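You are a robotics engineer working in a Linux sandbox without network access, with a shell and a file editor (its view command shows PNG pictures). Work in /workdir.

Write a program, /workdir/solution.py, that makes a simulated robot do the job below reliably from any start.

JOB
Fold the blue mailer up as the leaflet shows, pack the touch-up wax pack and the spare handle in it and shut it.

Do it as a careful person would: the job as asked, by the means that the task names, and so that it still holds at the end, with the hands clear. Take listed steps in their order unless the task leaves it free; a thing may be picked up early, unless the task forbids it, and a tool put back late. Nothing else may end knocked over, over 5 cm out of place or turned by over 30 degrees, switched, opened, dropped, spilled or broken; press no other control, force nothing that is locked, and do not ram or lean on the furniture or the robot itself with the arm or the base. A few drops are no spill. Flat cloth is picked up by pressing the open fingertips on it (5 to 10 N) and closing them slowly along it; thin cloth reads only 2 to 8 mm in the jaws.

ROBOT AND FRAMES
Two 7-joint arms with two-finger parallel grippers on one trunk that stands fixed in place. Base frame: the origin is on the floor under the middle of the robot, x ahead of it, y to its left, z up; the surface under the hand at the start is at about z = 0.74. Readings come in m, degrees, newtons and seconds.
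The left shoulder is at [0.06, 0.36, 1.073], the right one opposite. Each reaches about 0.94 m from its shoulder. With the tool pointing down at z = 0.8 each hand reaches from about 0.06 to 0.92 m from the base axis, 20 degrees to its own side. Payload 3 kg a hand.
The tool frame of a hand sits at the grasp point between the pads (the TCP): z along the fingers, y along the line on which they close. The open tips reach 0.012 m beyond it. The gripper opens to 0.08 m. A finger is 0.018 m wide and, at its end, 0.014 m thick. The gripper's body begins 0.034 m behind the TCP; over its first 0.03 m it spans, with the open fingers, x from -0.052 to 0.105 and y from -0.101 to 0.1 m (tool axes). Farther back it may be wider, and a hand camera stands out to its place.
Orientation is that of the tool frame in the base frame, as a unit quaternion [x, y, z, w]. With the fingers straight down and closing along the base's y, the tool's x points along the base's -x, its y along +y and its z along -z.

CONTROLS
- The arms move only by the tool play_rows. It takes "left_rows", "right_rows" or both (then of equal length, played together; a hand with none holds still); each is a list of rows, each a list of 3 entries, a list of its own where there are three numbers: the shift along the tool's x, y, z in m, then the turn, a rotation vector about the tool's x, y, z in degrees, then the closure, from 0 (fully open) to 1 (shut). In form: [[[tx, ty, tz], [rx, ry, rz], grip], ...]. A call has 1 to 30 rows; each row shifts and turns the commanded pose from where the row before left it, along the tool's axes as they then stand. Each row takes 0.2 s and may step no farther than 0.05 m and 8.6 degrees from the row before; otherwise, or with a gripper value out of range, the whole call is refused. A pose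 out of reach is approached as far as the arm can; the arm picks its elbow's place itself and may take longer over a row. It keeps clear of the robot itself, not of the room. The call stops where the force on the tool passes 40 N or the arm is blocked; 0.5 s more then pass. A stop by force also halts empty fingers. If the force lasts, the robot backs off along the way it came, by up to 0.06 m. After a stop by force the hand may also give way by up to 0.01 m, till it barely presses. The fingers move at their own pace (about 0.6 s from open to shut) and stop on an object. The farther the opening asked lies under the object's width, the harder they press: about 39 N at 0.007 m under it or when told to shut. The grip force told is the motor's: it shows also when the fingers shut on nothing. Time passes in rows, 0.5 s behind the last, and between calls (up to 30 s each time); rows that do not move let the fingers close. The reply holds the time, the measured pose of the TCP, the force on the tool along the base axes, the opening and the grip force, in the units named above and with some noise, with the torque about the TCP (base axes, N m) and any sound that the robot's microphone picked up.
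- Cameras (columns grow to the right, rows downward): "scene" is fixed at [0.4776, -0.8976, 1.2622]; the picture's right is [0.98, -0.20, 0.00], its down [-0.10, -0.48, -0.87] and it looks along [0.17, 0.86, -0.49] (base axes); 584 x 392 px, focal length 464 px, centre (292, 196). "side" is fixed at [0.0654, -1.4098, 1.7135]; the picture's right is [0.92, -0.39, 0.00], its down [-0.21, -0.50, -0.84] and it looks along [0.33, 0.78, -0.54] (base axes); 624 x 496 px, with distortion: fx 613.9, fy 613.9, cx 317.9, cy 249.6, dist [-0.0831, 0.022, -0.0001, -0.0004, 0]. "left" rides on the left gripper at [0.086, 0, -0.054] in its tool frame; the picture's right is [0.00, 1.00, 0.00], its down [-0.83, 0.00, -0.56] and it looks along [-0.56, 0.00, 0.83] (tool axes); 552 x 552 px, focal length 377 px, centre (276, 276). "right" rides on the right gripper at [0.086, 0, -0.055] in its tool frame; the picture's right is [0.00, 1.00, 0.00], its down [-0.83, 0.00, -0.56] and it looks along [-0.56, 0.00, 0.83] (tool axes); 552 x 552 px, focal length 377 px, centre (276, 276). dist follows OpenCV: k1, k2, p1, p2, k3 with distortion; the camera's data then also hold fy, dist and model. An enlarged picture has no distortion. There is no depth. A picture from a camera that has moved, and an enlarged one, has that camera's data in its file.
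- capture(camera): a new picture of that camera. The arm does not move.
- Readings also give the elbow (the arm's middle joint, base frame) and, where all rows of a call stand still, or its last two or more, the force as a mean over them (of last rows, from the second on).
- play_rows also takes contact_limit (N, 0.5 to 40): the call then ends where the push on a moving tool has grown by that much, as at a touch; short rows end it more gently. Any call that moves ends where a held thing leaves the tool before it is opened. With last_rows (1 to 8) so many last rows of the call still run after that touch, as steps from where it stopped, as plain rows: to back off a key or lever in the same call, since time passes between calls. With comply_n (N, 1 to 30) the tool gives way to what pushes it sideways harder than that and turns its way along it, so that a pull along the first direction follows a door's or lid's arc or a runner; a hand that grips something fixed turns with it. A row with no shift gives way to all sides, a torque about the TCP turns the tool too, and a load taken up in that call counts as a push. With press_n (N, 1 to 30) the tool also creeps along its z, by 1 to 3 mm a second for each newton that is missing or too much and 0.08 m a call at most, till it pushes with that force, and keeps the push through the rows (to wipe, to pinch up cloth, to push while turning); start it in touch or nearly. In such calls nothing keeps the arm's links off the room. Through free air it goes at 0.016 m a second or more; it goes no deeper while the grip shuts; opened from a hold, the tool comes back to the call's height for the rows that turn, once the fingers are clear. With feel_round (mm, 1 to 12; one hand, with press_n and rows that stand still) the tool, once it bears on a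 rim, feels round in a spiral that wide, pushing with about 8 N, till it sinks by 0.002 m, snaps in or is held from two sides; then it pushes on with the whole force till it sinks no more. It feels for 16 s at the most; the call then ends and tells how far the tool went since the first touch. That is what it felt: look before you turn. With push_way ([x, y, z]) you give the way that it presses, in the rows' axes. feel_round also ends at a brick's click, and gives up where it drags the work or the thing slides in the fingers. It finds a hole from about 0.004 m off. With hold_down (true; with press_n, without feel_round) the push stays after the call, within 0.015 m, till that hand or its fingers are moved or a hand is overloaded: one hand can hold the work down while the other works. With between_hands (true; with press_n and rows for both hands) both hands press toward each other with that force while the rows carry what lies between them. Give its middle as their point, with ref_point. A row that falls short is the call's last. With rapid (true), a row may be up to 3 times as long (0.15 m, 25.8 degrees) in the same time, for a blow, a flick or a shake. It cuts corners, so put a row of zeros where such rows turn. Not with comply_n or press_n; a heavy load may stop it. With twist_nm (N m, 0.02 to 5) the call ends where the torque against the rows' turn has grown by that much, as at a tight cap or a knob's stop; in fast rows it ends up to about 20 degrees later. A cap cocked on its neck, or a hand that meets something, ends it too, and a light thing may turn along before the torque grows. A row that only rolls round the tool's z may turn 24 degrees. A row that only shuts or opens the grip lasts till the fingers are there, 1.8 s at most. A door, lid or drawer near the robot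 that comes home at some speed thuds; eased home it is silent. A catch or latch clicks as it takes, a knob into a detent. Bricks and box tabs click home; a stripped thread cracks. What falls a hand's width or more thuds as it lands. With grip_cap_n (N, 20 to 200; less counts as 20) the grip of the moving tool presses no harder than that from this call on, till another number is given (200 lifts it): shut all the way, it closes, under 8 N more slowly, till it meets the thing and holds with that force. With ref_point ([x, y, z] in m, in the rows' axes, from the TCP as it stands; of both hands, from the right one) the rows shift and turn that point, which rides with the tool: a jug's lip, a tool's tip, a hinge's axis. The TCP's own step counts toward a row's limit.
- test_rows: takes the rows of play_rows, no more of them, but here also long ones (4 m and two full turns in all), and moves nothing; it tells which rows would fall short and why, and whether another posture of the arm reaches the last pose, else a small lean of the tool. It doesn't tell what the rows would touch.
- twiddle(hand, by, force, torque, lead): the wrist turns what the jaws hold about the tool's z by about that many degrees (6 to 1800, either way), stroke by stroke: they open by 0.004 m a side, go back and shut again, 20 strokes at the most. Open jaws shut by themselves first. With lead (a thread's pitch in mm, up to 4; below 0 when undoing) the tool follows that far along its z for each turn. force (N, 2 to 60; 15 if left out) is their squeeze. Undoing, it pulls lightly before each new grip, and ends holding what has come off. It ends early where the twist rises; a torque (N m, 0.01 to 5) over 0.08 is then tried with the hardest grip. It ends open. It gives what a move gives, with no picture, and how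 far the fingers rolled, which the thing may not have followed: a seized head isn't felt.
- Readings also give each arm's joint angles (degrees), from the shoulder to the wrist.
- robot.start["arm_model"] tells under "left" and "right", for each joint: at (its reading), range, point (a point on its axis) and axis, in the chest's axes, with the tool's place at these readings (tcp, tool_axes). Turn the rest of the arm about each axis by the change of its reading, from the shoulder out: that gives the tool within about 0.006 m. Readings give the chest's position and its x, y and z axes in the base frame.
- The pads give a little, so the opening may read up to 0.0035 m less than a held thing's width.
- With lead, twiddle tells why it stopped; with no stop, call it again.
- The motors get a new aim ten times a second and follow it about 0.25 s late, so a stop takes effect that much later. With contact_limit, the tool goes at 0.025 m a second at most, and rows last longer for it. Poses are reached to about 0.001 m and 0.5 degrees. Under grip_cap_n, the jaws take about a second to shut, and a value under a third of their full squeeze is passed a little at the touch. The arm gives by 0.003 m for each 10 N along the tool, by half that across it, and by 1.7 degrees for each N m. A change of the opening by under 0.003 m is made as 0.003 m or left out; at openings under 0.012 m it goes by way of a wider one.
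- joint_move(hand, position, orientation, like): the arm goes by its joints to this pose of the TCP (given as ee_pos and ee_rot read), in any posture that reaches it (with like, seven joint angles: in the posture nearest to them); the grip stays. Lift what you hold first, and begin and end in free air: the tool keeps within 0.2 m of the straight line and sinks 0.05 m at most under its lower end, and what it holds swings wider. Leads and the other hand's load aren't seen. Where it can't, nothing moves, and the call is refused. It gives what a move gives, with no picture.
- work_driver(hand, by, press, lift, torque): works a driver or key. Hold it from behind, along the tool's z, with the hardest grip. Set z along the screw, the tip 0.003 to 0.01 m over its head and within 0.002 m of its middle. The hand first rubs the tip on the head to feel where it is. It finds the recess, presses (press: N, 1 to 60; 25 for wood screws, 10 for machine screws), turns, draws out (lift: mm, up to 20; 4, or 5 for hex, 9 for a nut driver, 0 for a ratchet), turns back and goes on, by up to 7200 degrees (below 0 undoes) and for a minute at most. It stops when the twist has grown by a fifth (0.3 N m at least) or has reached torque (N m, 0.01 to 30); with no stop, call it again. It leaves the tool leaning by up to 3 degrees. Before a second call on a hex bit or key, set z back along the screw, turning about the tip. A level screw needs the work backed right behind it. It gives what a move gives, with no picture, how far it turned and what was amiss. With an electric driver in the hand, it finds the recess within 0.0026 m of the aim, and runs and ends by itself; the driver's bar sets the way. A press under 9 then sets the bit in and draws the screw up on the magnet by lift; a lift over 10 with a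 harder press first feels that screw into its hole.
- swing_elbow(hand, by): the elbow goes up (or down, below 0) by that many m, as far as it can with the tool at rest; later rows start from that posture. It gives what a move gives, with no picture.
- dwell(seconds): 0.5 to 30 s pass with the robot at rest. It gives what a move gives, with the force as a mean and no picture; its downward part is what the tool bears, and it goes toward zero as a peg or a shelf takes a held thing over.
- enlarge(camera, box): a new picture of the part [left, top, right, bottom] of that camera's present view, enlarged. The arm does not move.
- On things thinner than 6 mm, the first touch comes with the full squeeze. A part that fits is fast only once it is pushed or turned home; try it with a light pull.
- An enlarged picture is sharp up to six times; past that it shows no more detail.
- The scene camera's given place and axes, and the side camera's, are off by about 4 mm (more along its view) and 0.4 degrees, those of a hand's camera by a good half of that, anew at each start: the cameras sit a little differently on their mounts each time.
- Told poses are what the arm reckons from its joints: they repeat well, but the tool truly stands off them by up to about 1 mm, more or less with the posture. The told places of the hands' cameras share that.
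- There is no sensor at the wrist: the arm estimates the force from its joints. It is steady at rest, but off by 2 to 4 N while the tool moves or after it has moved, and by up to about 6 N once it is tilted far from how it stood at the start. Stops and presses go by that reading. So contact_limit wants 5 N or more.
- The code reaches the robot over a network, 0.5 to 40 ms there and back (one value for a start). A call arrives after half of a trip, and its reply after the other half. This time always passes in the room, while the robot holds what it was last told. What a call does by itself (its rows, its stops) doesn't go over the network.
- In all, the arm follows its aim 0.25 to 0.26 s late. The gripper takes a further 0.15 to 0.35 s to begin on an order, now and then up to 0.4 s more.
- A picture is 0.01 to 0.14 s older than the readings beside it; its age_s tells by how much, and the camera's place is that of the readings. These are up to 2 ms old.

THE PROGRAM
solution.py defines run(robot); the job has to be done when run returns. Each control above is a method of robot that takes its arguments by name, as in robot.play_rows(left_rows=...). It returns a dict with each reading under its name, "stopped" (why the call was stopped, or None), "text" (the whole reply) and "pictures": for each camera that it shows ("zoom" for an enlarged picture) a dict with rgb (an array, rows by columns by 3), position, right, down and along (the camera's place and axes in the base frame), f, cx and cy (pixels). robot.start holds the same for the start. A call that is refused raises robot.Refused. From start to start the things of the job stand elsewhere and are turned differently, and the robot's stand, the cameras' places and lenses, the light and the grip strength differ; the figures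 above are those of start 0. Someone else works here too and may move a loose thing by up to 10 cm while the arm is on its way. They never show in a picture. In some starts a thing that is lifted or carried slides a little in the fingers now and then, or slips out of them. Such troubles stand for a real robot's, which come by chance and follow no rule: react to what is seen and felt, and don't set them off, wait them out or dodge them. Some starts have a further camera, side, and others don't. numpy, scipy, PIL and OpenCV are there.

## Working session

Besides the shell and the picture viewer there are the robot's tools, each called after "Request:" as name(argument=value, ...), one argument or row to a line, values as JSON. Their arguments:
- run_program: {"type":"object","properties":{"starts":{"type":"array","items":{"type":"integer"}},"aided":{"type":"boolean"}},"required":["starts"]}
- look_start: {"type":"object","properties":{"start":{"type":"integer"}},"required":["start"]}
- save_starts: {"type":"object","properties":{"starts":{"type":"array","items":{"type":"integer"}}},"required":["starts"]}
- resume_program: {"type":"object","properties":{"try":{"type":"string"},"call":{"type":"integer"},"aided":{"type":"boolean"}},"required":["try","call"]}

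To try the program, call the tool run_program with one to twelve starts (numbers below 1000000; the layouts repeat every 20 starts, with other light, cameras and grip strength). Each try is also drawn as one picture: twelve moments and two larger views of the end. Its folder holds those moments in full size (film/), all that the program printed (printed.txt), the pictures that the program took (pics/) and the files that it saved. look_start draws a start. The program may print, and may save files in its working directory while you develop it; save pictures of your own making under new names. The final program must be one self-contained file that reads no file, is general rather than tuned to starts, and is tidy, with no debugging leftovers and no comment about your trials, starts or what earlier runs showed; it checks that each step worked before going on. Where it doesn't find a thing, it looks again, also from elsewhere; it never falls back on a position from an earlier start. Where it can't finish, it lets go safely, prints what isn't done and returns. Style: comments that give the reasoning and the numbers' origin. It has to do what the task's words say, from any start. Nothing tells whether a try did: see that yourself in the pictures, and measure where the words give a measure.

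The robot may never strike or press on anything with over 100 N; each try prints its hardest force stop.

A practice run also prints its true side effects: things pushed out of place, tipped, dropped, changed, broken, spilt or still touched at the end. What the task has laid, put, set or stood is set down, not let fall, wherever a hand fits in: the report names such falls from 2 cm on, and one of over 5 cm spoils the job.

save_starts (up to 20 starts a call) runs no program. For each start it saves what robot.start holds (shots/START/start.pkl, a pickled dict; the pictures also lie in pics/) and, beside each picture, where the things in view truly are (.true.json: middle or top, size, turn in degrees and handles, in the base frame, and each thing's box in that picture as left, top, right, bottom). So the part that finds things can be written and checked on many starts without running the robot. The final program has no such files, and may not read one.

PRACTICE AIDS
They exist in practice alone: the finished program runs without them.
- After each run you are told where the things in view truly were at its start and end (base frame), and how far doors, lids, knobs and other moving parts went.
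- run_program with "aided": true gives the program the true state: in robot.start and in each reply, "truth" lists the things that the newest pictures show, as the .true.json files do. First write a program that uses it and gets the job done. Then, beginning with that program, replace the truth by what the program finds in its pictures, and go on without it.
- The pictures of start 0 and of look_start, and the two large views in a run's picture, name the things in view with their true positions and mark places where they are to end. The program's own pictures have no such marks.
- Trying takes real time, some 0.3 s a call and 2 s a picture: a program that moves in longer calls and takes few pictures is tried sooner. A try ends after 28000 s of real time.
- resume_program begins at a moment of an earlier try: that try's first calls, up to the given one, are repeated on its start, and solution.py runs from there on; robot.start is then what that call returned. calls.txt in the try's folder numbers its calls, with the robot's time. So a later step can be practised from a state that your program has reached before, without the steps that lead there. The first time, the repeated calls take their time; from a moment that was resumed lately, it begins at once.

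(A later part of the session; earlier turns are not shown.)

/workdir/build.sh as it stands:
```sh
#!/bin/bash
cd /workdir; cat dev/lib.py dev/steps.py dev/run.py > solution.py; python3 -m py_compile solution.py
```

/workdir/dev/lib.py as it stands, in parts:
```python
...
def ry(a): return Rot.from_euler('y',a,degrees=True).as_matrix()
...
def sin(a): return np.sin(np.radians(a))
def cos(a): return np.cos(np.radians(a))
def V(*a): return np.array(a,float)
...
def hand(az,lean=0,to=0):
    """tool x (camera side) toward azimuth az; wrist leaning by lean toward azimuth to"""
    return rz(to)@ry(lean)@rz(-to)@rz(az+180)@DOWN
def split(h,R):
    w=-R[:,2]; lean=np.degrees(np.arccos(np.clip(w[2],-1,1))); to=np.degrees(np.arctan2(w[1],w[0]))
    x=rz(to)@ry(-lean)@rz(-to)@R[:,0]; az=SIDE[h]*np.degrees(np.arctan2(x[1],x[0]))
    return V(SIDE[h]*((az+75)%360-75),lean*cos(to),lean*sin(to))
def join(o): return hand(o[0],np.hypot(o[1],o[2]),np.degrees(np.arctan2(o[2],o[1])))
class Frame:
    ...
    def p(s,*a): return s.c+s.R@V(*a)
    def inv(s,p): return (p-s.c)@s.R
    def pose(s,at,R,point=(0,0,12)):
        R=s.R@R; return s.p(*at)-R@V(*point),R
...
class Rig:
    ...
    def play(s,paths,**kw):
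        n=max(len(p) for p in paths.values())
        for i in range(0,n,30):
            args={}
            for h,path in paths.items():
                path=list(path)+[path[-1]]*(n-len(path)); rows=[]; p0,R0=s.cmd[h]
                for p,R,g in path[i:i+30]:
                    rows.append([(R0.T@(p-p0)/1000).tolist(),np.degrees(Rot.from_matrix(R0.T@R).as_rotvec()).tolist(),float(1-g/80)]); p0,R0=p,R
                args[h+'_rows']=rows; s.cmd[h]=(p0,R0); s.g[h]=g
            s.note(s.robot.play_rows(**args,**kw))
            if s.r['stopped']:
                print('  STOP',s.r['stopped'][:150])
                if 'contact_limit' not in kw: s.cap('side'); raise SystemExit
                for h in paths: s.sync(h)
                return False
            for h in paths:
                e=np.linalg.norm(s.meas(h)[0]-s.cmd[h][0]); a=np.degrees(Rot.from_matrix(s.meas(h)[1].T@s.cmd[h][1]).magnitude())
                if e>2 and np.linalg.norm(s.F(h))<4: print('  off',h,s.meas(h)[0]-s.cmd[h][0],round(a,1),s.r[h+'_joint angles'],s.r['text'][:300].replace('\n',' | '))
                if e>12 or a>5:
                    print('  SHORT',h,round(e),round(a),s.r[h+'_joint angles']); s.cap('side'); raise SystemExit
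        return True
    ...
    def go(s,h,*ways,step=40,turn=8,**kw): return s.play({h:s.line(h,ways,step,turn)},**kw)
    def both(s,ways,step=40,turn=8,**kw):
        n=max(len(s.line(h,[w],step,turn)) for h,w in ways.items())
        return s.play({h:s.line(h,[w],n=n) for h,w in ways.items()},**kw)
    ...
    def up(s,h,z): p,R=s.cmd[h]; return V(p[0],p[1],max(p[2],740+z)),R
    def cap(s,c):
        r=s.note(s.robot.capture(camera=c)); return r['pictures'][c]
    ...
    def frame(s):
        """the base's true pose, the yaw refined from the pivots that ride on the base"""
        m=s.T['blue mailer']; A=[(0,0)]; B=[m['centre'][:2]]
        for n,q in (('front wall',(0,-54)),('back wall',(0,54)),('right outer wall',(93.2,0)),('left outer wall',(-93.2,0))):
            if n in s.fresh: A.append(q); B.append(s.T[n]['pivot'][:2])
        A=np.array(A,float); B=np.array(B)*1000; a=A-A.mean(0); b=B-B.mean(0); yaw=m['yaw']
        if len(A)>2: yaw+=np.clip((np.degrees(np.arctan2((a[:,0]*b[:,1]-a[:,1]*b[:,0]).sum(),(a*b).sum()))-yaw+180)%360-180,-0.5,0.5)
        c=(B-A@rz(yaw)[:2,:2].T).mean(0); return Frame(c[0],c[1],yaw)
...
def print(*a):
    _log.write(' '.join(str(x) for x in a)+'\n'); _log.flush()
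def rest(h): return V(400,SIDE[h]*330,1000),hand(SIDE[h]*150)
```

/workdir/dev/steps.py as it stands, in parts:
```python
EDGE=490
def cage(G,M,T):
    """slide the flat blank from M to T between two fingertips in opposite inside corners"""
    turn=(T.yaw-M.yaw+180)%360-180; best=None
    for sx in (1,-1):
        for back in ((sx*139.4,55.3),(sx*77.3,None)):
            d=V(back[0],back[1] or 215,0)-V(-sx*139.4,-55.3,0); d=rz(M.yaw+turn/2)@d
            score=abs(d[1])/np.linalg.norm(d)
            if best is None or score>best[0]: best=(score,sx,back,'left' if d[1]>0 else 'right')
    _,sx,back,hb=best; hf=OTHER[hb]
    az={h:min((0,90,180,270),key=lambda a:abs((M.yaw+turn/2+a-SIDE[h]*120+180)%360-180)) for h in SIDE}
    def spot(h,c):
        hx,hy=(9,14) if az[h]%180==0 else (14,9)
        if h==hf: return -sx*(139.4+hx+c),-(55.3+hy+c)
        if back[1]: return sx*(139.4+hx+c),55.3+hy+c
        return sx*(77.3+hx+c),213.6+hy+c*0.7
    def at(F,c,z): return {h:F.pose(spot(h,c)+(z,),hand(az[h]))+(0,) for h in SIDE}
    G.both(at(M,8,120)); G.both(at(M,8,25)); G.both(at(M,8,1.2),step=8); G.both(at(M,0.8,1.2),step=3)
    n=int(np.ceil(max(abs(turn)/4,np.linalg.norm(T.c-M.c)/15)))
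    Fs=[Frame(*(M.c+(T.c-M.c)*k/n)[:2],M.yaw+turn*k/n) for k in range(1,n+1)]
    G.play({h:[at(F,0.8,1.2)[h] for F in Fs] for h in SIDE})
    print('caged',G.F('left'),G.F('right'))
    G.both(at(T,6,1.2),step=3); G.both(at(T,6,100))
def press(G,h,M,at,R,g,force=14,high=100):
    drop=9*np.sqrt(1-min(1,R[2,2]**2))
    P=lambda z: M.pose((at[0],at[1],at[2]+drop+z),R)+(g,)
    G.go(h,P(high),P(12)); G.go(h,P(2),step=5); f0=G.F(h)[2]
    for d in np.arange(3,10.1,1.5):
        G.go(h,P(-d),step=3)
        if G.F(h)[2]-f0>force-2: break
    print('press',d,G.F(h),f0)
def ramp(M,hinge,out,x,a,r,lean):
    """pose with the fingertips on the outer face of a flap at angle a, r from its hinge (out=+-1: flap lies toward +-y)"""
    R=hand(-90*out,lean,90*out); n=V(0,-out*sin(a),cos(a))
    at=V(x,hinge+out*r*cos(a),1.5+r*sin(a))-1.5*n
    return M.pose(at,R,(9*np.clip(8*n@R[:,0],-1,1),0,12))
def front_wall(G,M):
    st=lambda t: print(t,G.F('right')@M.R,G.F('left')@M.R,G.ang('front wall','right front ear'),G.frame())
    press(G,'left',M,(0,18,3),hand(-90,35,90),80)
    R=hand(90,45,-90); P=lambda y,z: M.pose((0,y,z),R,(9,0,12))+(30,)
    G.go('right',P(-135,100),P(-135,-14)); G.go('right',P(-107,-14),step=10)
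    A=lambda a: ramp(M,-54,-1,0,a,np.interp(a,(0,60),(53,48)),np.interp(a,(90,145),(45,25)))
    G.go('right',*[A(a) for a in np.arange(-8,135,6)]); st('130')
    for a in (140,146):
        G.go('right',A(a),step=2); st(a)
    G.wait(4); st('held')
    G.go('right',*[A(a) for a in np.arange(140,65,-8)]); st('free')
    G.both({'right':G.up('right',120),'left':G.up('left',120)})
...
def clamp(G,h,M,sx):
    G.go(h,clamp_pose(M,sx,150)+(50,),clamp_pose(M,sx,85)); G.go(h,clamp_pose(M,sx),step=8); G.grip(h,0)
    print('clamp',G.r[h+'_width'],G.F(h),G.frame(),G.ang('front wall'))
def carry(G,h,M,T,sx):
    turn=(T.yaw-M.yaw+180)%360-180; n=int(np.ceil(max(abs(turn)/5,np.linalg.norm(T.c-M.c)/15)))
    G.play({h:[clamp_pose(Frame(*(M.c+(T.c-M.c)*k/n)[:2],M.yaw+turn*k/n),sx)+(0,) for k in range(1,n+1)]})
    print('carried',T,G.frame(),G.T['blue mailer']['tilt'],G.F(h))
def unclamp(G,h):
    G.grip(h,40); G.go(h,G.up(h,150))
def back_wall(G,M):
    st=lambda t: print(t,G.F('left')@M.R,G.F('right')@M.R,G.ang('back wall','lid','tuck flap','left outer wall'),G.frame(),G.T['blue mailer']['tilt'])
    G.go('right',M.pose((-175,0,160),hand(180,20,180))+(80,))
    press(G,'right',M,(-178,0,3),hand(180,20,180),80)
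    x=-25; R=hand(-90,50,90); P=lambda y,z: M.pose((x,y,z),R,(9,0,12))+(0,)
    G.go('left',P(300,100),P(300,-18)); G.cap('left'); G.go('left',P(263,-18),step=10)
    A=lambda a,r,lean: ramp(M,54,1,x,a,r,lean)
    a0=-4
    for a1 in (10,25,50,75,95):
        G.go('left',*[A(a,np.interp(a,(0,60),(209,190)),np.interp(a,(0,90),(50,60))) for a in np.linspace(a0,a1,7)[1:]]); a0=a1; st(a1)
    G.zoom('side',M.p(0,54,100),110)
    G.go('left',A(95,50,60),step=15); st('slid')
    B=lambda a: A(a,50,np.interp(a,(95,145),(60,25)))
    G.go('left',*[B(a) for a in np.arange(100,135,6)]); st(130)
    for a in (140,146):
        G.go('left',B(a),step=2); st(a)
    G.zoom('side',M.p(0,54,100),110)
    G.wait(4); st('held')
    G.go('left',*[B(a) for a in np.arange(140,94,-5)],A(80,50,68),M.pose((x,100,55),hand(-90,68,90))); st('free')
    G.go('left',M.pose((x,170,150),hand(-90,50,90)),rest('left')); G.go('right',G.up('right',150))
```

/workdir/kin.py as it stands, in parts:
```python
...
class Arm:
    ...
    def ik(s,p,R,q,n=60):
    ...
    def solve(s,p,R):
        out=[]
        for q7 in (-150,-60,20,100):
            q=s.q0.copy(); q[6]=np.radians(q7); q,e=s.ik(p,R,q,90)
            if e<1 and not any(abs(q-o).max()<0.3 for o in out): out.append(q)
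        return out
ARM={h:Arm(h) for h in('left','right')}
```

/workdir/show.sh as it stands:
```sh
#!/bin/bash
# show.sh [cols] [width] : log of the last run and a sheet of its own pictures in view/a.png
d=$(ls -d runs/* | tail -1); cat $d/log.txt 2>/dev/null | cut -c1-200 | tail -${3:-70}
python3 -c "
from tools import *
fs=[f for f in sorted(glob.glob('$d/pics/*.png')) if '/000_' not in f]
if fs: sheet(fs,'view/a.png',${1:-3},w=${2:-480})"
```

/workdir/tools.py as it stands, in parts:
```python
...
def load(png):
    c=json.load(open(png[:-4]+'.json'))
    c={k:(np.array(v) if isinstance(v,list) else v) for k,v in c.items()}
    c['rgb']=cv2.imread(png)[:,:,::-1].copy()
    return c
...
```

```bash
cd /workdir && python3 - <<'EOF'
import json,glob
for s in range(20):
    T={}
    for f in glob.glob(f'shots/{s}/pics/*.true.json'):
        for x in json.load(open(f))['things']: T[x['name']]=x
    f=lambda n: '%4d %4d %4d'%(T[n]['centre'][0]*1000,T[n]['centre'][1]*1000,T[n]['yaw']) if n in T else '   ?    ?    ?'
    print('%2d'%s,'M',f('blue mailer'),' wax',f('touch-up wax pack'),' handle',f('spare handle'),' leaflet',f('leaflet'),len(glob.glob(f'shots/{s}/pics/*.png')))
EOF
grep -h "leaflet middle" -r runs/*/printed.txt | head -2; cat runs/022_start19/printed.txt | head
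```

```text
 0 M  578  -51 -142  wax  622 -421  110  handle  597  211  175  leaflet    ?    ?    ? 4
 1 M  618   28 -172  wax  531 -268  -47  handle  684  350  131  leaflet    ?    ?    ? 4
 2 M  614   23  -56  wax  644 -270  -83  handle  814  302 -153  leaflet    ?    ?    ? 4
 3 M  641 -166  132  wax  522 -474  132  handle  646  173    1  leaflet    ?    ?    ? 4
 4 M  612  -32  -85  wax  696 -341   76  handle  811  152   -1  leaflet    ?    ?    ? 4
 5 M  592 -147  -66  wax  540 -447 -150  handle  711  240 -163  leaflet    ?    ?    ? 4
 6 M  582   53 -140  wax  666 -348   30  handle  740  389   68  leaflet    ?    ?    ? 4
 7 M  685   13  139  wax  832 -311  129  handle  539  306   25  leaflet    ?    ?    ? 4
 8 M  679  167  136  wax  680 -315   66  handle  838  312  -75  leaflet    ?    ?    ? 4
 9 M  667 -207   26  wax  680 -497  -21  handle  691  174   66  leaflet    ?    ?    ? 4
10 M  719 -121  117  wax  651 -392  -32  handle  641  242  126  leaflet    ?    ?    ? 4
11 M  641 -158   30  wax  599 -393  -61  handle  656  278  118  leaflet    ?    ?    ? 4
12 M  593  -59  -67  wax  524 -449  -76  handle  656  232   56  leaflet    ?    ?    ? 4
13 M  615 -113 -167  wax  705 -484   38  handle  554  245  -91  leaflet    ?    ?    ? 4
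14 M  644  -40 -142  wax  649 -340   10  handle  910  211  156  leaflet    ?    ?    ? 4
15 M  694  -38  135  wax  878 -341  117  handle  771  381    7  leaflet    ?    ?    ? 4
16 M  646 -150 -112  wax  704 -405   20  handle  593  144 -134  leaflet    ?    ?    ? 4
17 M  561 -113  -79  wax  794 -278  121  handle  777  221  -84  leaflet    ?    ?    ? 4
18 M  621 -169 -107  wax  806 -450  116  handle  691  171  -17  leaflet    ?    ?    ? 4
19 M  681 -153    5  wax  759 -361  -13  handle  811  333  105  leaflet    ?    ?    ? 4
```

```bash
cd /workdir && cat runs/021_start19/calls.txt | tail -3 && python3 - <<'EOF'
s=open('dev/lib.py').read()
s=s.replace("s.r['text'][:300].replace('\\n',' | '))","[l for l in s.r['text'].split('\\n') if not l.startswith(('left_','right_','t:','chest'))])")
open('dev/lib.py','w').write(s)
s=open('dev/steps.py').read()
s=s.replace("G.both(at(M,8,1.2),step=8); G.both(at(M,0.8,1.2),step=3)","G.both(at(M,8,0.8),step=8); G.both(at(M,0.8,0.8),step=3)")
s=s.replace("max(abs(turn)/4,np.linalg.norm(T.c-M.c)/15)","max(abs(turn)/3,np.linalg.norm(T.c-M.c)/10)").replace("at(F,0.8,1.2)[h]","at(F,0.8,0.8)[h]").replace("at(T,6,1.2)","at(T,6,0.8)")
s=s.replace("""    press(G,'left',M,(0,18,3),hand(-90,35,90),80)
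""","""    assert M.p(0,-100,0)[0]<EDGE-10
    press(G,'left',M,(0,18,3),hand(-90,35,90),80)
""")
s=s.replace("""    G.go('right',M.pose((-175,0,160)""","""    assert M.p(-25,255,0)[0]<EDGE-10
    G.go('right',M.pose((-175,0,160)""")
open('dev/steps.py','w').write(s)
EOF
cat > dev/run.py <<'EOF'
def run(robot):
    G=Rig(robot); G.both({h:G.up(h,150) for h in SIDE}); G.cap('side')
    A=Frame(EDGE+55,-30,-60); B=Frame(EDGE+170,0,45)
    cage(G,G.frame(),A); G.both({h:rest(h) for h in SIDE}); G.cap('side'); M=G.frame(); print('A',A,M)
    front_wall(G,M); G.go('left',rest('left')); G.cap('side'); M=G.frame()
    clamp(G,'right',M,1); carry(G,'right',M,B,1); unclamp(G,'right'); G.cap('side'); M=G.frame()
    back_wall(G,M); G.cap('side')
EOF
./build.sh
```

```text
16 20.8 s play_rows
17 20.8 s capture
18 20.9 s capture
```

Request:
resume_program(
  try="021_start19",
  call=16,
  aided=true,
)

```text
start 19: the program ran to its end; ended at 49 s after 20 calls; force stops 0; side effects: spares box is still touched; picture: runs/023_start19/film.png
truly, at the start (base frame, m): blue mailer middle [0.681, -0.153, 0.741], turned 5.0 degrees; touch-up wax pack middle [0.759, -0.361, 0.749], turned -13.0 degrees; blue mailer inside top [0.681, -0.149, 0.743], turned 5.0 degrees; spare handle middle [0.811, 0.333, 0.749], turned 105.0 degrees; blue mailer tuck flap middle [0.658, 0.093, 0.741], turned to -0.0 degrees (shut 90.0, open 0.0); blue mailer lid middle [0.665, 0.014, 0.741], turned to -0.0 degrees (shut 90.0, open 0.0); blue mailer left front ear middle [0.576, -0.246, 0.741], turned to -0.0 degrees (shut 90.0, open 0.0); blue mailer right lid wing middle [0.769, 0.024, 0.741], turned to 0.0 degrees (shut 90.0, open 0.0); blue mailer left lid wing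 middle [0.561, 0.004, 0.741], turned to 0.0 degrees (shut 90.0, open 0.0); blue mailer left wall top middle [0.524, -0.168, 0.741], turned to -0.0 degrees (shut 90.0, open 0.0); blue mailer left inner wall middle [0.491, -0.171, 0.741], turned to -0.0 degrees (shut 90.0, open 0.0); blue mailer front wall middle [0.689, -0.237, 0.741], turned to 0.0 degrees (shut 90.0, open 0.0); blue mailer left outer wall middle [0.558, -0.164, 0.741], turned to -0.0 degrees (shut 90.0, open 0.0); blue mailer back wall middle [0.673, -0.068, 0.741], turned to -0.0 degrees (shut 90.0, open 0.0); blue mailer right back ear middle [0.786, -0.059, 0.741], turned to 0.0 degrees (shut 90.0, open 0.0); blue mailer left back ear middle [0.56, -0.081, 0.741], turned to 0.0 degrees (shut 90.0, open 0.0)
truly, at the end (base frame, m): blue mailer middle [0.546, -0.032, 0.741], turned -59.0 degrees; touch-up wax pack middle [0.759, -0.361, 0.749], turned -13.0 degrees; blue mailer inside top [0.549, -0.03, 0.743], turned -59.0 degrees; spare handle middle [0.811, 0.333, 0.749], turned 105.0 degrees; blue mailer back wall middle [0.618, 0.011, 0.742], turned to 0.0 degrees (shut 90.0, open 0.0); blue mailer front wall middle [0.473, -0.075, 0.742], turned to 0.0 degrees (shut 90.0, open 0.0); blue mailer right outer wall middle [0.609, -0.139, 0.742], turned to 0.0 degrees (shut 90.0, open 0.0); blue mailer left outer wall middle [0.482, 0.074, 0.742], turned to 0.0 degrees (shut 90.0, open 0.0); blue mailer right back ear middle [0.675, -0.087, 0.742], turned to 0.0 degrees (shut 90.0, open 0.0); blue mailer left back ear middle [0.559, 0.108, 0.742], turned to 0.1 degrees (shut 90.0, open 0.0); blue mailer left front ear middle [0.416, 0.023, 0.742], turned to 0.0 degrees (shut 90.0, open 0.0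); blue mailer right front ear middle [0.532, -0.172, 0.742], turned to 0.0 degrees (shut 90.0, open 0.0); blue mailer lid middle [0.689, 0.054, 0.742], turned to -0.0 degrees (shut 90.0, open 0.0); blue mailer right wall top middle [0.626, -0.168, 0.742], turned to 0.4 degrees (shut 90.0, open 0.0); blue mailer left wall top middle [0.465, 0.103, 0.742], turned to -0.0 degrees (shut 90.0, open 0.0); blue mailer right lid wing middle [0.743, -0.036, 0.742], turned to 0.0 degrees (shut 90.0, open 0.0)
truly, parts that move: blue mailer tuck flap turns from 90 (shut) to 0 (open) degrees: -0 at the start, -0 to -0 on the way, -0 at the end; blue mailer lid turns from 90 (shut) to 0 (open) degrees: -0 at the start, -0 to -0 on the way, -0 at the end; blue mailer left front ear turns from 90 (shut) to 0 (open) degrees: -0 at the start, -0 to -0 on the way, 0 at the end; blue mailer right lid wing turns from 90 (shut) to 0 (open) degrees: 0 at the start, 0 to 0 on the way, 0 at the end; blue mailer left lid wing turns from 90 (shut) to 0 (open) degrees: 0 at the start, 0 to 0 on the way, 0 at the end; blue mailer left wall top turns from 90 (shut) to 0 (open) degrees: -0 at the start, -0 to -0 on the way, -0 at the end; blue mailer left inner wall turns from 90 (shut) to 0 (open) degrees: -0 at the start, -0 to -0 on the way, -0 at the end; blue mailer front wall turns from 90 (shut) to 0 (open) degrees: 0 at the start, 0 to 0 on the way, 0 at the end
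```

```bash
cd /workdir && ./show.sh 3 560
```

```text
  off right [-0.7  0.  -2.5] 0.3 [32.1, 14.1, -13.6, 131.0, 5.5, 35.3, -16.3] ["left joints allow a turn about the tool's z of: [200.0, -190.0]", "right joints allow a turn about the tool's z of: [170
  off right [-0.   0.9 -2.7] 0.3 [26.7, 18.8, -12.8, 127.3, 7.3, 34.8, -28.8] ["left joints allow a turn about the tool's z of: [220.0, -140.0]", "right joints allow a turn about the tool's z of: [180
  off right [ 0.3  0.9 -2.3] 0.2 [25.2, 31.7, -10.3, 125.1, 13.2, 24.3, -33.0] ["left joints allow a turn about the tool's z of: [230.0, -180.0]", "right joints allow a turn about the tool's z of: [18
caged [-0.2 -0.7 -0.2] [ 2.6 -6.4  5.1]
  off right [-0.2  0.4 -2. ] 0.4 [33.2, 18.7, -15.1, 131.7, 9.2, 30.8, -19.2] ["left joints allow a turn about the tool's z of: [210.0, -190.0]", "right joints allow a turn about the tool's z of: [170
  off left [-0.2  1.4 -2. ] 0.6 [-13.1, -33.3, 18.8, 160.9, 13.7, 51.9, -35.6] ["left joints allow a turn about the tool's z of: [230.0, -190.0]", "right joints allow a turn about the tool's z of: [19
  off right [ 1.3  1.1 -2.8] 0.2 [25.9, -33.4, -21.9, 160.6, -15.1, 52.0, -13.3] ["left joints allow a turn about the tool's z of: [230.0, -190.0]", "right joints allow a turn about the tool's z of: [
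A (545.0 -30.0 -60.0) (544.1 -31.6 -59.2)
  off left [ 0.5 -0.3  3.2] 0.1 [8.2, 55.0, 25.8, 89.8, 9.8, 58.1, 51.5] ["left joints allow a turn about the tool's z of: [290.0, -80.0]"]
press 7.5 [-4.1  2.9 14. ] -0.5
  off right [-0.3  0.4 -2.1] 0.2 [139.9, -38.2, -118.5, 151.3, -158.8, 38.3, -51.0] ["right joints allow a turn about the tool's z of: [230.0, -180.0]"]
  off right [ 0.2  1.6 21.7] 0.3 [132.0, -63.9, -122.7, 149.4, -163.5, 49.5, -72.4] ['right hand out of reach, approached as far as the arm can: row 2 (row 2: joint 5 at its end (1 is at the shoulder)
  SHORT right 22 0 [132.0, -63.9, -122.7, 149.4, -163.5, 49.5, -72.4]
```

```bash
cd /workdir && cat runs/023_start19/calls.txt | tail -22 | tr '\n' ';'; python3 -c "
from kin import *
for h in ARM: print(h,np.degrees(ARM[h].lim).round().tolist())
print(ARM['left'].pt.round(3)); print(ARM['left'].ax.round(2)); print(ARM['left'].tcp)
"
```

```text
15 19.2 s play_rows;16 20.8 s play_rows;17 22.1 s play_rows;18 22.1 s capture;19 23.7 s play_rows;20 24.8 s play_rows;21 26.2 s play_rows;22 27.5 s play_rows;23 28.8 s play_rows;24 30.0 s play_rows;25 31.1 s play_rows;26 33.1 s play_rows;27 33.1 s capture;28 36.6 s play_rows;29 37.6 s play_rows;30 38.5 s play_rows;31 39.3 s play_rows;32 40.0 s play_rows;33 40.7 s play_rows;34 48.0 s play_rows;35 49.2 s play_rows;36 49.3 s capture;left [[-164.0, 164.0], [-99.0, 99.0], [-164.0, 164.0], [6.0, 174.0], [-164.0, 164.0], [-33.0, 179.0], [-209.0, 119.0]]
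right [[-164.0, 164.0], [-99.0, 99.0], [-164.0, 164.0], [6.0, 174.0], [-164.0, 164.0], [-33.0, 179.0], [-209.0, 119.0]]
[[0.06  0.36  1.073]
 [0.06  0.36  1.073]
 [0.056 0.361 1.389]
 [0.135 0.338 1.39 ]
 [0.492 0.234 1.263]
 [0.492 0.234 1.263]
 [0.576 0.21  1.156]]
[[ 0.    0.   -1.  ]
 [ 0.18  0.98  0.  ]
 [ 0.01 -0.   -1.  ]
 [ 0.28  0.96  0.  ]
 [-0.82  0.24  0.52]
 [ 0.28  0.96 -0.  ]
 [ 0.    0.    1.  ]]
[0.5759 0.2097 1.0558]
```

View /workdir/runs/023_start19/film.png

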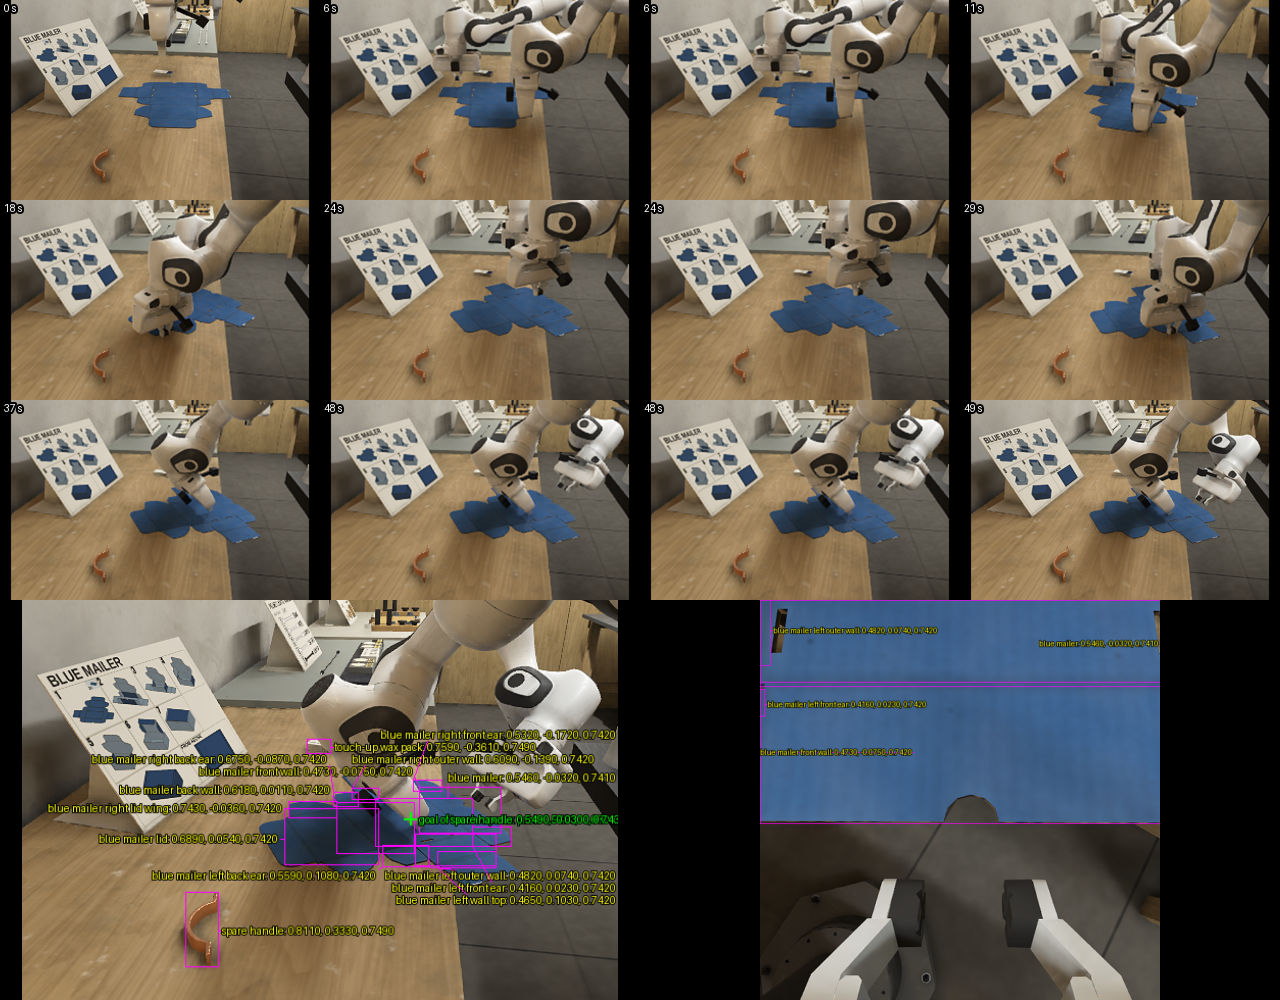

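```bash
cd /workdir
cat > scan.py <<'EOF'
"""offline: joint comfort of pose paths"""
from kin import *
exec(open('/workdir/dev/lib.py').read().split('_log=')[0]); exec(open('/workdir/dev/steps.py').read())
def track(h,path):
    A=ARM[h]; p,R=path[0][:2]; q=A.q0.copy()
    o=split(h,R); q[6]=np.radians(np.clip(SIDE[h]*o[0]-165,-200,110)*(1 if h=='left' else 1))
    best=None
    for s in A.solve(p/1000,R):
        c=abs(s[2])+abs(s[4])*0.5+abs(s[0])*0.3
        if best is None or c<best[0]: best=(c,s)
    if best is None: return None
    q=best[1]; Q=[q]; E=0
    for w in path[1:]:
        q,e=A.ik(w[0]/1000,w[1],q,14); Q.append(q); E=max(E,e)
    return np.degrees(Q),E
def report(h,path):
    r=track(h,path)
    if r is None: return 'none'
    Q,E=r
    return ' '.join('q%d %4d %4d'%(i+1,Q[:,i].min(),Q[:,i].max()) for i in (1,2,3,4,5,6))+(' ERR%.0f'%E if E>2 else '')
EOF
python3 - <<'EOF'
from scan import *
for edge in (440,540):
  for yaw in (-60,-45,-30,-15,0):
    for y in (-150,-50,50):
        M=Frame(edge+45,y,yaw)
        path=[M.pose((0,-135,z),hand(90,38,-90),(9,0,12)) for z in (60,20,-14)]+[ramp(M,-54,-1,0,a,50,np.interp(a,(90,145),(38,25))) for a in np.arange(-8,146,15)]
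        print(edge,yaw,y,report('right',path),'|',report('left',[M.pose((0,18,3),hand(-90,35,90))])[:70])
EOF
```

```text
440 -60 -150 none | q2   55   55 q3    2    2 q4   82   82 q5   35   35 q6   60   60 q7   
440 -60 -50 q2   16   38 q3   40   56 q4  133  156 q5 -161 -118 q6   18   41 q7  -78  -28 | q2   46   46 q3    3    3 q4   99   99 q5   34   34 q6   56   56 q7   
440 -60 50 q2   18   34 q3   12   26 q4  122  144 q5 -148 -101 q6    8   34 q7  -76  -26 | q2   40   40 q3    2    2 q4  110  110 q5   32   32 q6   55   55 q7   
440 -45 -150 q2    5   23 q3   -7    0 q4  138  162 q5  128  148 q6    9   38 q7    1   40 | q2   50   50 q3    2    2 q4   92   92 q5   45   45 q6   49   49 q7   
440 -45 -50 q2   11   30 q3  -39  -23 q4  131  155 q5  120  160 q6   11   37 q7   16   66 | q2   42   42 q3    3    3 q4  106  106 q5   45   45 q6   47   47 q7   
440 -45 50 q2   48   64 q3   46   65 q4  124  148 q5 -156 -108 q6   21   40 q7 -103  -81 | q2   37   37 q3    3    3 q4  116  116 q5   43   43 q6   47   47 q7   
440 -30 -150 q2    8   25 q3    1    8 q4  139  158 q5  108  124 q6   11   35 q7    4   40 | q2   46   46 q3    3    3 q4  100  100 q5   56   56 q6   39   39 q7   
440 -30 -50 q2   11   27 q3   -1    3 q4  131  152 q5  110  138 q6    7   33 q7    7   51 | q2   39   39 q3    4    4 q4  113  113 q5   57   57 q6   38   38 q7   
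440 -30 50 q2   17   33 q3  -17   -3 q4  122  143 q5   98  146 q6    5   31 q7   19   74 | q2   34   34 q3    4    4 q4  122  122 q5   56   56 q6   40   40 q7   
440 -15 -150 q2   12   27 q3    0    6 q4  140  151 q5   86   99 q6   17   36 q7   12   43 | q2   44   44 q3    4    4 q4  105  105 q5   68   68 q6   28   28 q7   
440 -15 -50 q2   14   28 q3    3    7 q4  133  148 q5   89  112 q6   12   32 q7   13   53 | q2   37   37 q3    6    6 q4  117  117 q5   71   71 q6   29   29 q7   
440 -15 50 q2   18   32 q3    3    6 q4  123  141 q5   82  121 q6    9   27 q7   17   70 | q2   32   32 q3    5    5 q4  127  127 q5   71   71 q6   33   33 q7   
440 0 -150 q2   17   30 q3   -1    4 q4  136  142 q5   66   76 q6   23   42 q7   19   43 | q2   43   43 q3    7    7 q4  107  107 q5   83   83 q6   18   18 q7   
440 0 -50 q2   18   31 q3    2    5 q4  132  141 q5   73   87 q6   20   37 q7   21   53 | q2   36   36 q3    8    8 q4  119  119 q5   89   89 q6   21   21 q7   
440 0 50 q2   22   34 q3    0    6 q4  123  135 q5   71   94 q6   19   31 q7   26   66 | q2   31   31 q3    7    7 q4  129  129 q5   89   89 q6   26   26 q7   
540 -60 -150 q2   17   36 q3  -43  -22 q4  125  149 q5  111  156 q6   10   37 q7   27   76 | q2   75   75 q3    1    1 q4   44   44 q5   30   30 q6   78   78 q7   
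540 -60 -50 q2   45   60 q3   41   61 q4  120  145 q5 -154 -103 q6   19   38 q7 -102  -72 | q2   60   60 q3    1    1 q4   72   72 q5   30   30 q6   70   70 q7   
540 -60 50 q2   29   45 q3   20   36 q4  111  132 q5 -147  -83 q6   10   30 q7 -104  -47 | q2   52   52 q3    0    0 q4   86   86 q5   28   28 q6   67   67 q7   
540 -45 -150 q2   15   30 q3   -3    3 q4  126  146 q5   99  136 q6    6   31 q7   12   63 | q2   64   64 q3    0    0 q4   65   65 q5   39   39 q6   63   63 q7   
540 -45 -50 q2   19   35 q3  -21   -6 q4  119  140 q5   93  147 q6    6   31 q7   24   81 | q2   54   54 q3    0    0 q4   84   84 q5   38   38 q6   59   59 q7   
540 -45 50 q2   29   44 q3  -35  -12 q4  111  132 q5   81  149 q6    5   29 q7   46  106 | q2   48   48 q3    0    0 q4   95   95 q5   37   37 q6   58   58 q7   
540 -30 -150 q2   17   31 q3    3    6 q4  127  143 q5   82  110 q6   13   30 q7   18   62 | q2   58   58 q3   -1   -1 q4   78   78 q5   48   48 q6   50   50 q7   
540 -30 -50 q2   34   47 q3   10   36 q4  122  143 q5  -73  -48 q6  -33    4 q7 -195 -162 ERR12 | q2   50   50 q3    0    0 q4   93   93 q5   48   48 q6   48   48 q7   
540 -30 50 q2   35   48 q3    6   31 q4  113  139 q5  -64  -37 q6  -33    6 q7 -188 -159 ERR20 | q2   44   44 q3    1    1 q4  103  103 q5   47   47 q6   49   49 q7   
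540 -15 -150 q2   22   34 q3    0    3 q4  126  135 q5   69   86 q6   22   37 q7   26   59 | q2   54   54 q3   -1   -1 q4   87   87 q5   59   59 q6   39   39 q7   
540 -15 -50 q2   23   35 q3   -1    4 q4  120  133 q5   69   95 q6   19   31 q7   28   69 | q2   46   46 q3    1    1 q4  100  100 q5   59   59 q6   38   38 q7   
540 -15 50 q2   27   39 q3   -5    6 q4  110  127 q5   67  102 q6   18   25 q7   32   82 | q2   41   41 q3    1    1 q4  109  109 q5   58   58 q6   40   40 q7   
540 0 -150 q2   28   38 q3   -1    1 q4  119  124 q5   57   66 q6   30   46 q7   31   55 | q2   51   51 q3   -1   -1 q4   92   92 q5   70   70 q6   28   28 q7   
540 0 -50 q2   28   39 q3   -2    3 q4  117  124 q5   59   73 q6   28   41 q7   35   63 | q2   44   44 q3    2    2 q4  105  105 q5   72   72 q6   28   28 q7   
540 0 50 q2   31   42 q3   -6    4 q4  107  119 q5   59   77 q6   28   36 q7   40   74 | q2   39   39 q3    3    3 q4  114  114 q5   72   72 q6   30   30 q7   
```

```bash
cd /workdir
cat > dev/model.py <<'EOF'
def _mirror(half): return half+[(-x,y) for x,y in half[::-1]]
def _arc(cx,cy,r,a0,a1,n=5): return [(cx+r*cos(a),cy+r*sin(a)) for a in np.linspace(a0,a1,n)]
PANELS={'base':(None,None,None,_mirror([(93.2,-54),(93.2,54)])),
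 'front':('base',(0,-54),(-1,0),_mirror(_arc(0,-114.5,10.5,90,0,4)+[(90,-114.5),(90,-54)])),
 'back':('base',(0,54),(1,0),_mirror([(90,54),(90,115)])),
 'lid':('back',(0,115),(1,0),_mirror([(82,115),(82,219.5)])),
 'tuck':('lid',(0,219.5),(1,0),_mirror([(77.3,219.5)]+_arc(55.3,251.8,22,0,90)))}
for s in (1,-1):
    for name,parent,x,outline in (
        ('front ear','front',90,[(90,-112),(115,-111),(139.4,-97),(139.4,-61),(135,-57),(90,-57)]),
        ('back ear','back',90,[(90,57),(135,57),(139.4,61),(139.4,97),(115,111),(90,112)]),
        ('wing','lid',82,[(82+e,117.5+0.016*e*e) for e in (0,13,26,39,51.6)]+[(133.6,194),(82,212)]),
        ('outer','base',93.2,[(93.2,-55.3),(154.4,-55.3),(154.4,55.3),(93.2,55.3)]),
        ('top',('outer',s),154.4,[(154.4,-50.5),(161.1,-50.5),(161.1,50.5),(154.4,50.5)]),
        ('inner',('top',s),161.1,[(161.1,-50.5),(219.3,-48),(219.3,48),(161.1,50.5)])):
        PANELS[name,s]=(parent,(s*x,0),(0,-s),[(s*u,v) for u,v in outline[::s]])
def placed(angles):
    """for each panel (R,t): flat-blank point (x,y,0 at mid-plane) -> mailer frame"""
    out={'base':(np.eye(3),V(0,0,1.5))}
    for name,(parent,at,axis,_) in PANELS.items():
        if parent:
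            R,t=out[parent]; Q=Rot.from_rotvec(np.radians(angles.get(name,0))*V(*axis,0)).as_matrix(); c=V(*at,0)
            out[name]=(R@Q,t+R@(c-Q@c))
    return out
EOF
cat >> scan.py <<'EOF'
exec(open('/workdir/dev/model.py').read())
from scipy.spatial import cKDTree
def _box(x,y,z,d=5):
    g=[np.linspace(a,b,max(2,int(abs(b-a)/d)+1)) for a,b in (x,y,z)]; P=np.stack(np.meshgrid(*g,indexing='ij'),-1)
    m=np.ones(P.shape[:3],bool); m[1:-1,1:-1,1:-1]=False; return P[m]
def parts(g):
    o={}
    f=np.vstack([_box((-9,9),(0,np.interp(z,(-34,-20,0,12),(26,26,15,14))),(z,z),3) for z in np.arange(-34,12.1,2)])
    o['f+']=f+V(0,g/2,0); o['f-']=f*V(1,-1,1)-V(0,g/2,0)
    o['body']=np.vstack([_box((-w,w),(-102,102),(z,z)) for z,w in zip(np.linspace(-34,-103,12),np.linspace(18,28,12))])
    o['box']=_box((-52,-30),(-17,17),(-44,-82))
    o['cam']=np.vstack([_box((-12,12),(-13,13),(-12,12))@ry(34).T+V(92,0,-64)]+[_box((-5,5),(-6,6),(-5,5))+V(28,0,-92)+t*V(52,0,20) for t in np.linspace(0,1,7)])
    o['link']=np.vstack([[(44*cos(a),44*sin(a),z) for a in range(0,360,12) for z in range(-260,-100,10)],_box((-25,25),(-88,-44),(-110,-150),10)])
    return o
def _pp(P,poly):
    A=np.array(poly); B=np.roll(A,-1,0); d=B-A; q=P[:,None,:2]-A
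    t=np.clip((q*d).sum(-1)/np.maximum((d*d).sum(-1),1e-9),0,1); e=np.linalg.norm(q-t[...,None]*d,axis=-1).min(1)
    with np.errstate(all='ignore'): ins=(((A[:,1]>P[:,1:2])!=(B[:,1]>P[:,1:2]))&(P[:,:1]<A[:,0]+(P[:,1:2]-A[:,1])/d[:,1]*d[:,0])).sum(1)%2==1
    return np.hypot(np.where(ins,0,e),P[:,2])-1.5
def clear(M,poses,angles,edge=None,limit=8):
    """poses: {hand:(p,R,g)}; returns text of everything nearer than limit"""
    out=[]; C={h:{k:v@R.T+p for k,v in parts(g).items()} for h,(p,R,g) in poses.items()}; PL=placed(angles)
    for h in C:
        for k,P in C[h].items():
            Q=M.inv(P)
            for n,(R,t) in PL.items():
                d=_pp((Q-t)@R,PANELS[n][3]).min()
                if d<limit: out.append('%s.%s/%s %.0f'%(h[0],k,n if isinstance(n,str) else n[0]+'+-'[n[1]<0],d))
            if edge:
                d=np.where((P[:,0]>edge)&(P[:,2]<740),-1,np.hypot(np.maximum(edge-P[:,0],0),np.maximum(P[:,2]-740,0))).min()
                if d<limit: out.append('%s.%s/TABLE %.0f'%(h[0],k,d))
    if len(C)==2:
        b=min((cKDTree(P).query(Q)[0].min(),k,j) for k,P in C['left'].items() for j,Q in C['right'].items()); out.append('L.%s-R.%s %.0f'%(b[1],b[2],b[0]))
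    return '; '.join(out)
EOF
python3 - <<'EOF'
from scan import *
E=490; M=Frame(E+35,-60,3)
for hold in (M.pose((25,18,8),hand(-90,35,90)),M.pose((25,25,6),hand(90,20,90)),M.pose((25,35,9),hand(-90,45,90))):
  print('hold',report('left',[hold]))
  for a in (-8,30,60,90,120,146):
    x=np.interp(a,(20,70),(-78,0))
    p=ramp(M,-54,-1,x,a,50,np.interp(a,(90,145),(40,25)))
    print(a,clear(M,{'left':hold+(80,),'right':p+(0,)},{'front':a},E))
EOF
grep -n "hand(\|press\|lean" dev/exp3.py | head -20
```

```text
hold q2   41   41 q3    5    5 q4  111  111 q5   79   79 q6   23   23 q7   54   54
-8 l.f+/base -0; l.f+/TABLE 3; l.f-/base -0; l.f-/TABLE 3; r.f+/front -1; r.f-/front -1; r.f-/front ear- -1; L.cam-R.cam 91
30 l.f+/base -0; l.f+/TABLE 3; l.f-/base -0; l.f-/TABLE 3; r.f+/front -1; r.f-/front -1; L.cam-R.cam 74
60 l.f+/base -0; l.f+/TABLE 3; l.f-/base -0; l.f-/TABLE 3; r.f+/front 0; r.f-/front 0; L.cam-R.cam 33
90 l.f+/base -0; l.f+/TABLE 3; l.f-/base -0; l.f-/TABLE 3; r.f+/front -0; r.f-/front -0; L.cam-R.cam 18
120 l.f+/base -0; l.f+/TABLE 3; l.f-/base -0; l.f-/TABLE 3; r.f+/front -0; r.f-/front -0; L.cam-R.cam 5
146 l.f+/base -0; l.f+/TABLE 3; l.f-/base -0; l.f-/TABLE 3; r.f+/front 0; r.f-/front 0; L.cam-R.cam 6
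hold q2   43   43 q3   21   21 q4  116  116 q5    9    9 q6   11   11 q7  -65  -65
-8 l.f+/base -0; l.f+/TABLE 3; l.f-/base -0; l.f-/TABLE 3; r.f+/front -1; r.f-/front -1; r.f-/front ear- -1; L.box-R.cam 106
30 l.f+/base -0; l.f+/TABLE 3; l.f-/base -0; l.f-/TABLE 3; r.f+/front -1; r.f-/front -1; L.box-R.cam 100
60 l.f+/base -0; l.f+/TABLE 3; l.f-/base -0; l.f-/TABLE 3; r.f+/front 0; r.f-/front 0; L.box-R.cam 72
90 l.f+/base -0; l.f+/TABLE 3; l.f-/base -0; l.f-/TABLE 3; r.f+/front -0; r.f-/front -0; L.box-R.cam 55
120 l.f+/base -0; l.f+/TABLE 3; l.f-/base -0; l.f-/TABLE 3; r.f+/front -0; r.f-/front -0; L.link-R.cam 18
146 l.f+/base -0; l.f+/TABLE 3; l.f-/base -0; l.f-/TABLE 3; r.f+/front 0; r.f-/front 0; L.body-R.cam 2
hold q2   40   40 q3    8    8 q4  113  113 q5   92   92 q6   30   30 q7   37   37
-8 l.f+/base -0; l.f+/TABLE 3; l.f-/base -0; l.f-/TABLE 3; r.f+/front -1; r.f-/front -1; r.f-/front ear- -1; L.cam-R.cam 116
30 l.f+/base -0; l.f+/TABLE 3; l.f-/base -0; l.f-/TABLE 3; r.f+/front -1; r.f-/front -1; L.cam-R.cam 100
60 l.f+/base -0; l.f+/TABLE 3; l.f-/base -0; l.f-/TABLE 3; r.f+/front 0; r.f-/front 0; L.cam-R.cam 67
90 l.f+/base -0; l.f+/TABLE 3; l.f-/base -0; l.f-/TABLE 3; r.f+/front -0; r.f-/front -0; L.cam-R.cam 44
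120 l.f+/base -0; l.f+/TABLE 3; l.f-/base -0; l.f-/TABLE 3; r.f+/front -0; r.f-/front -0; L.cam-R.cam 4
146 l.f+/base -0; l.f+/TABLE 3; l.f-/base -0; l.f-/TABLE 3; r.f+/front 0; r.f-/front 0; L.cam-R.cam 1
3:    R=M.R@hand(-90)
5:        R=M.R@hand(-90)
12:    RL=M.R@hand(-90,35,90)
15:    RR=M.R@hand(90,50,-90)
```

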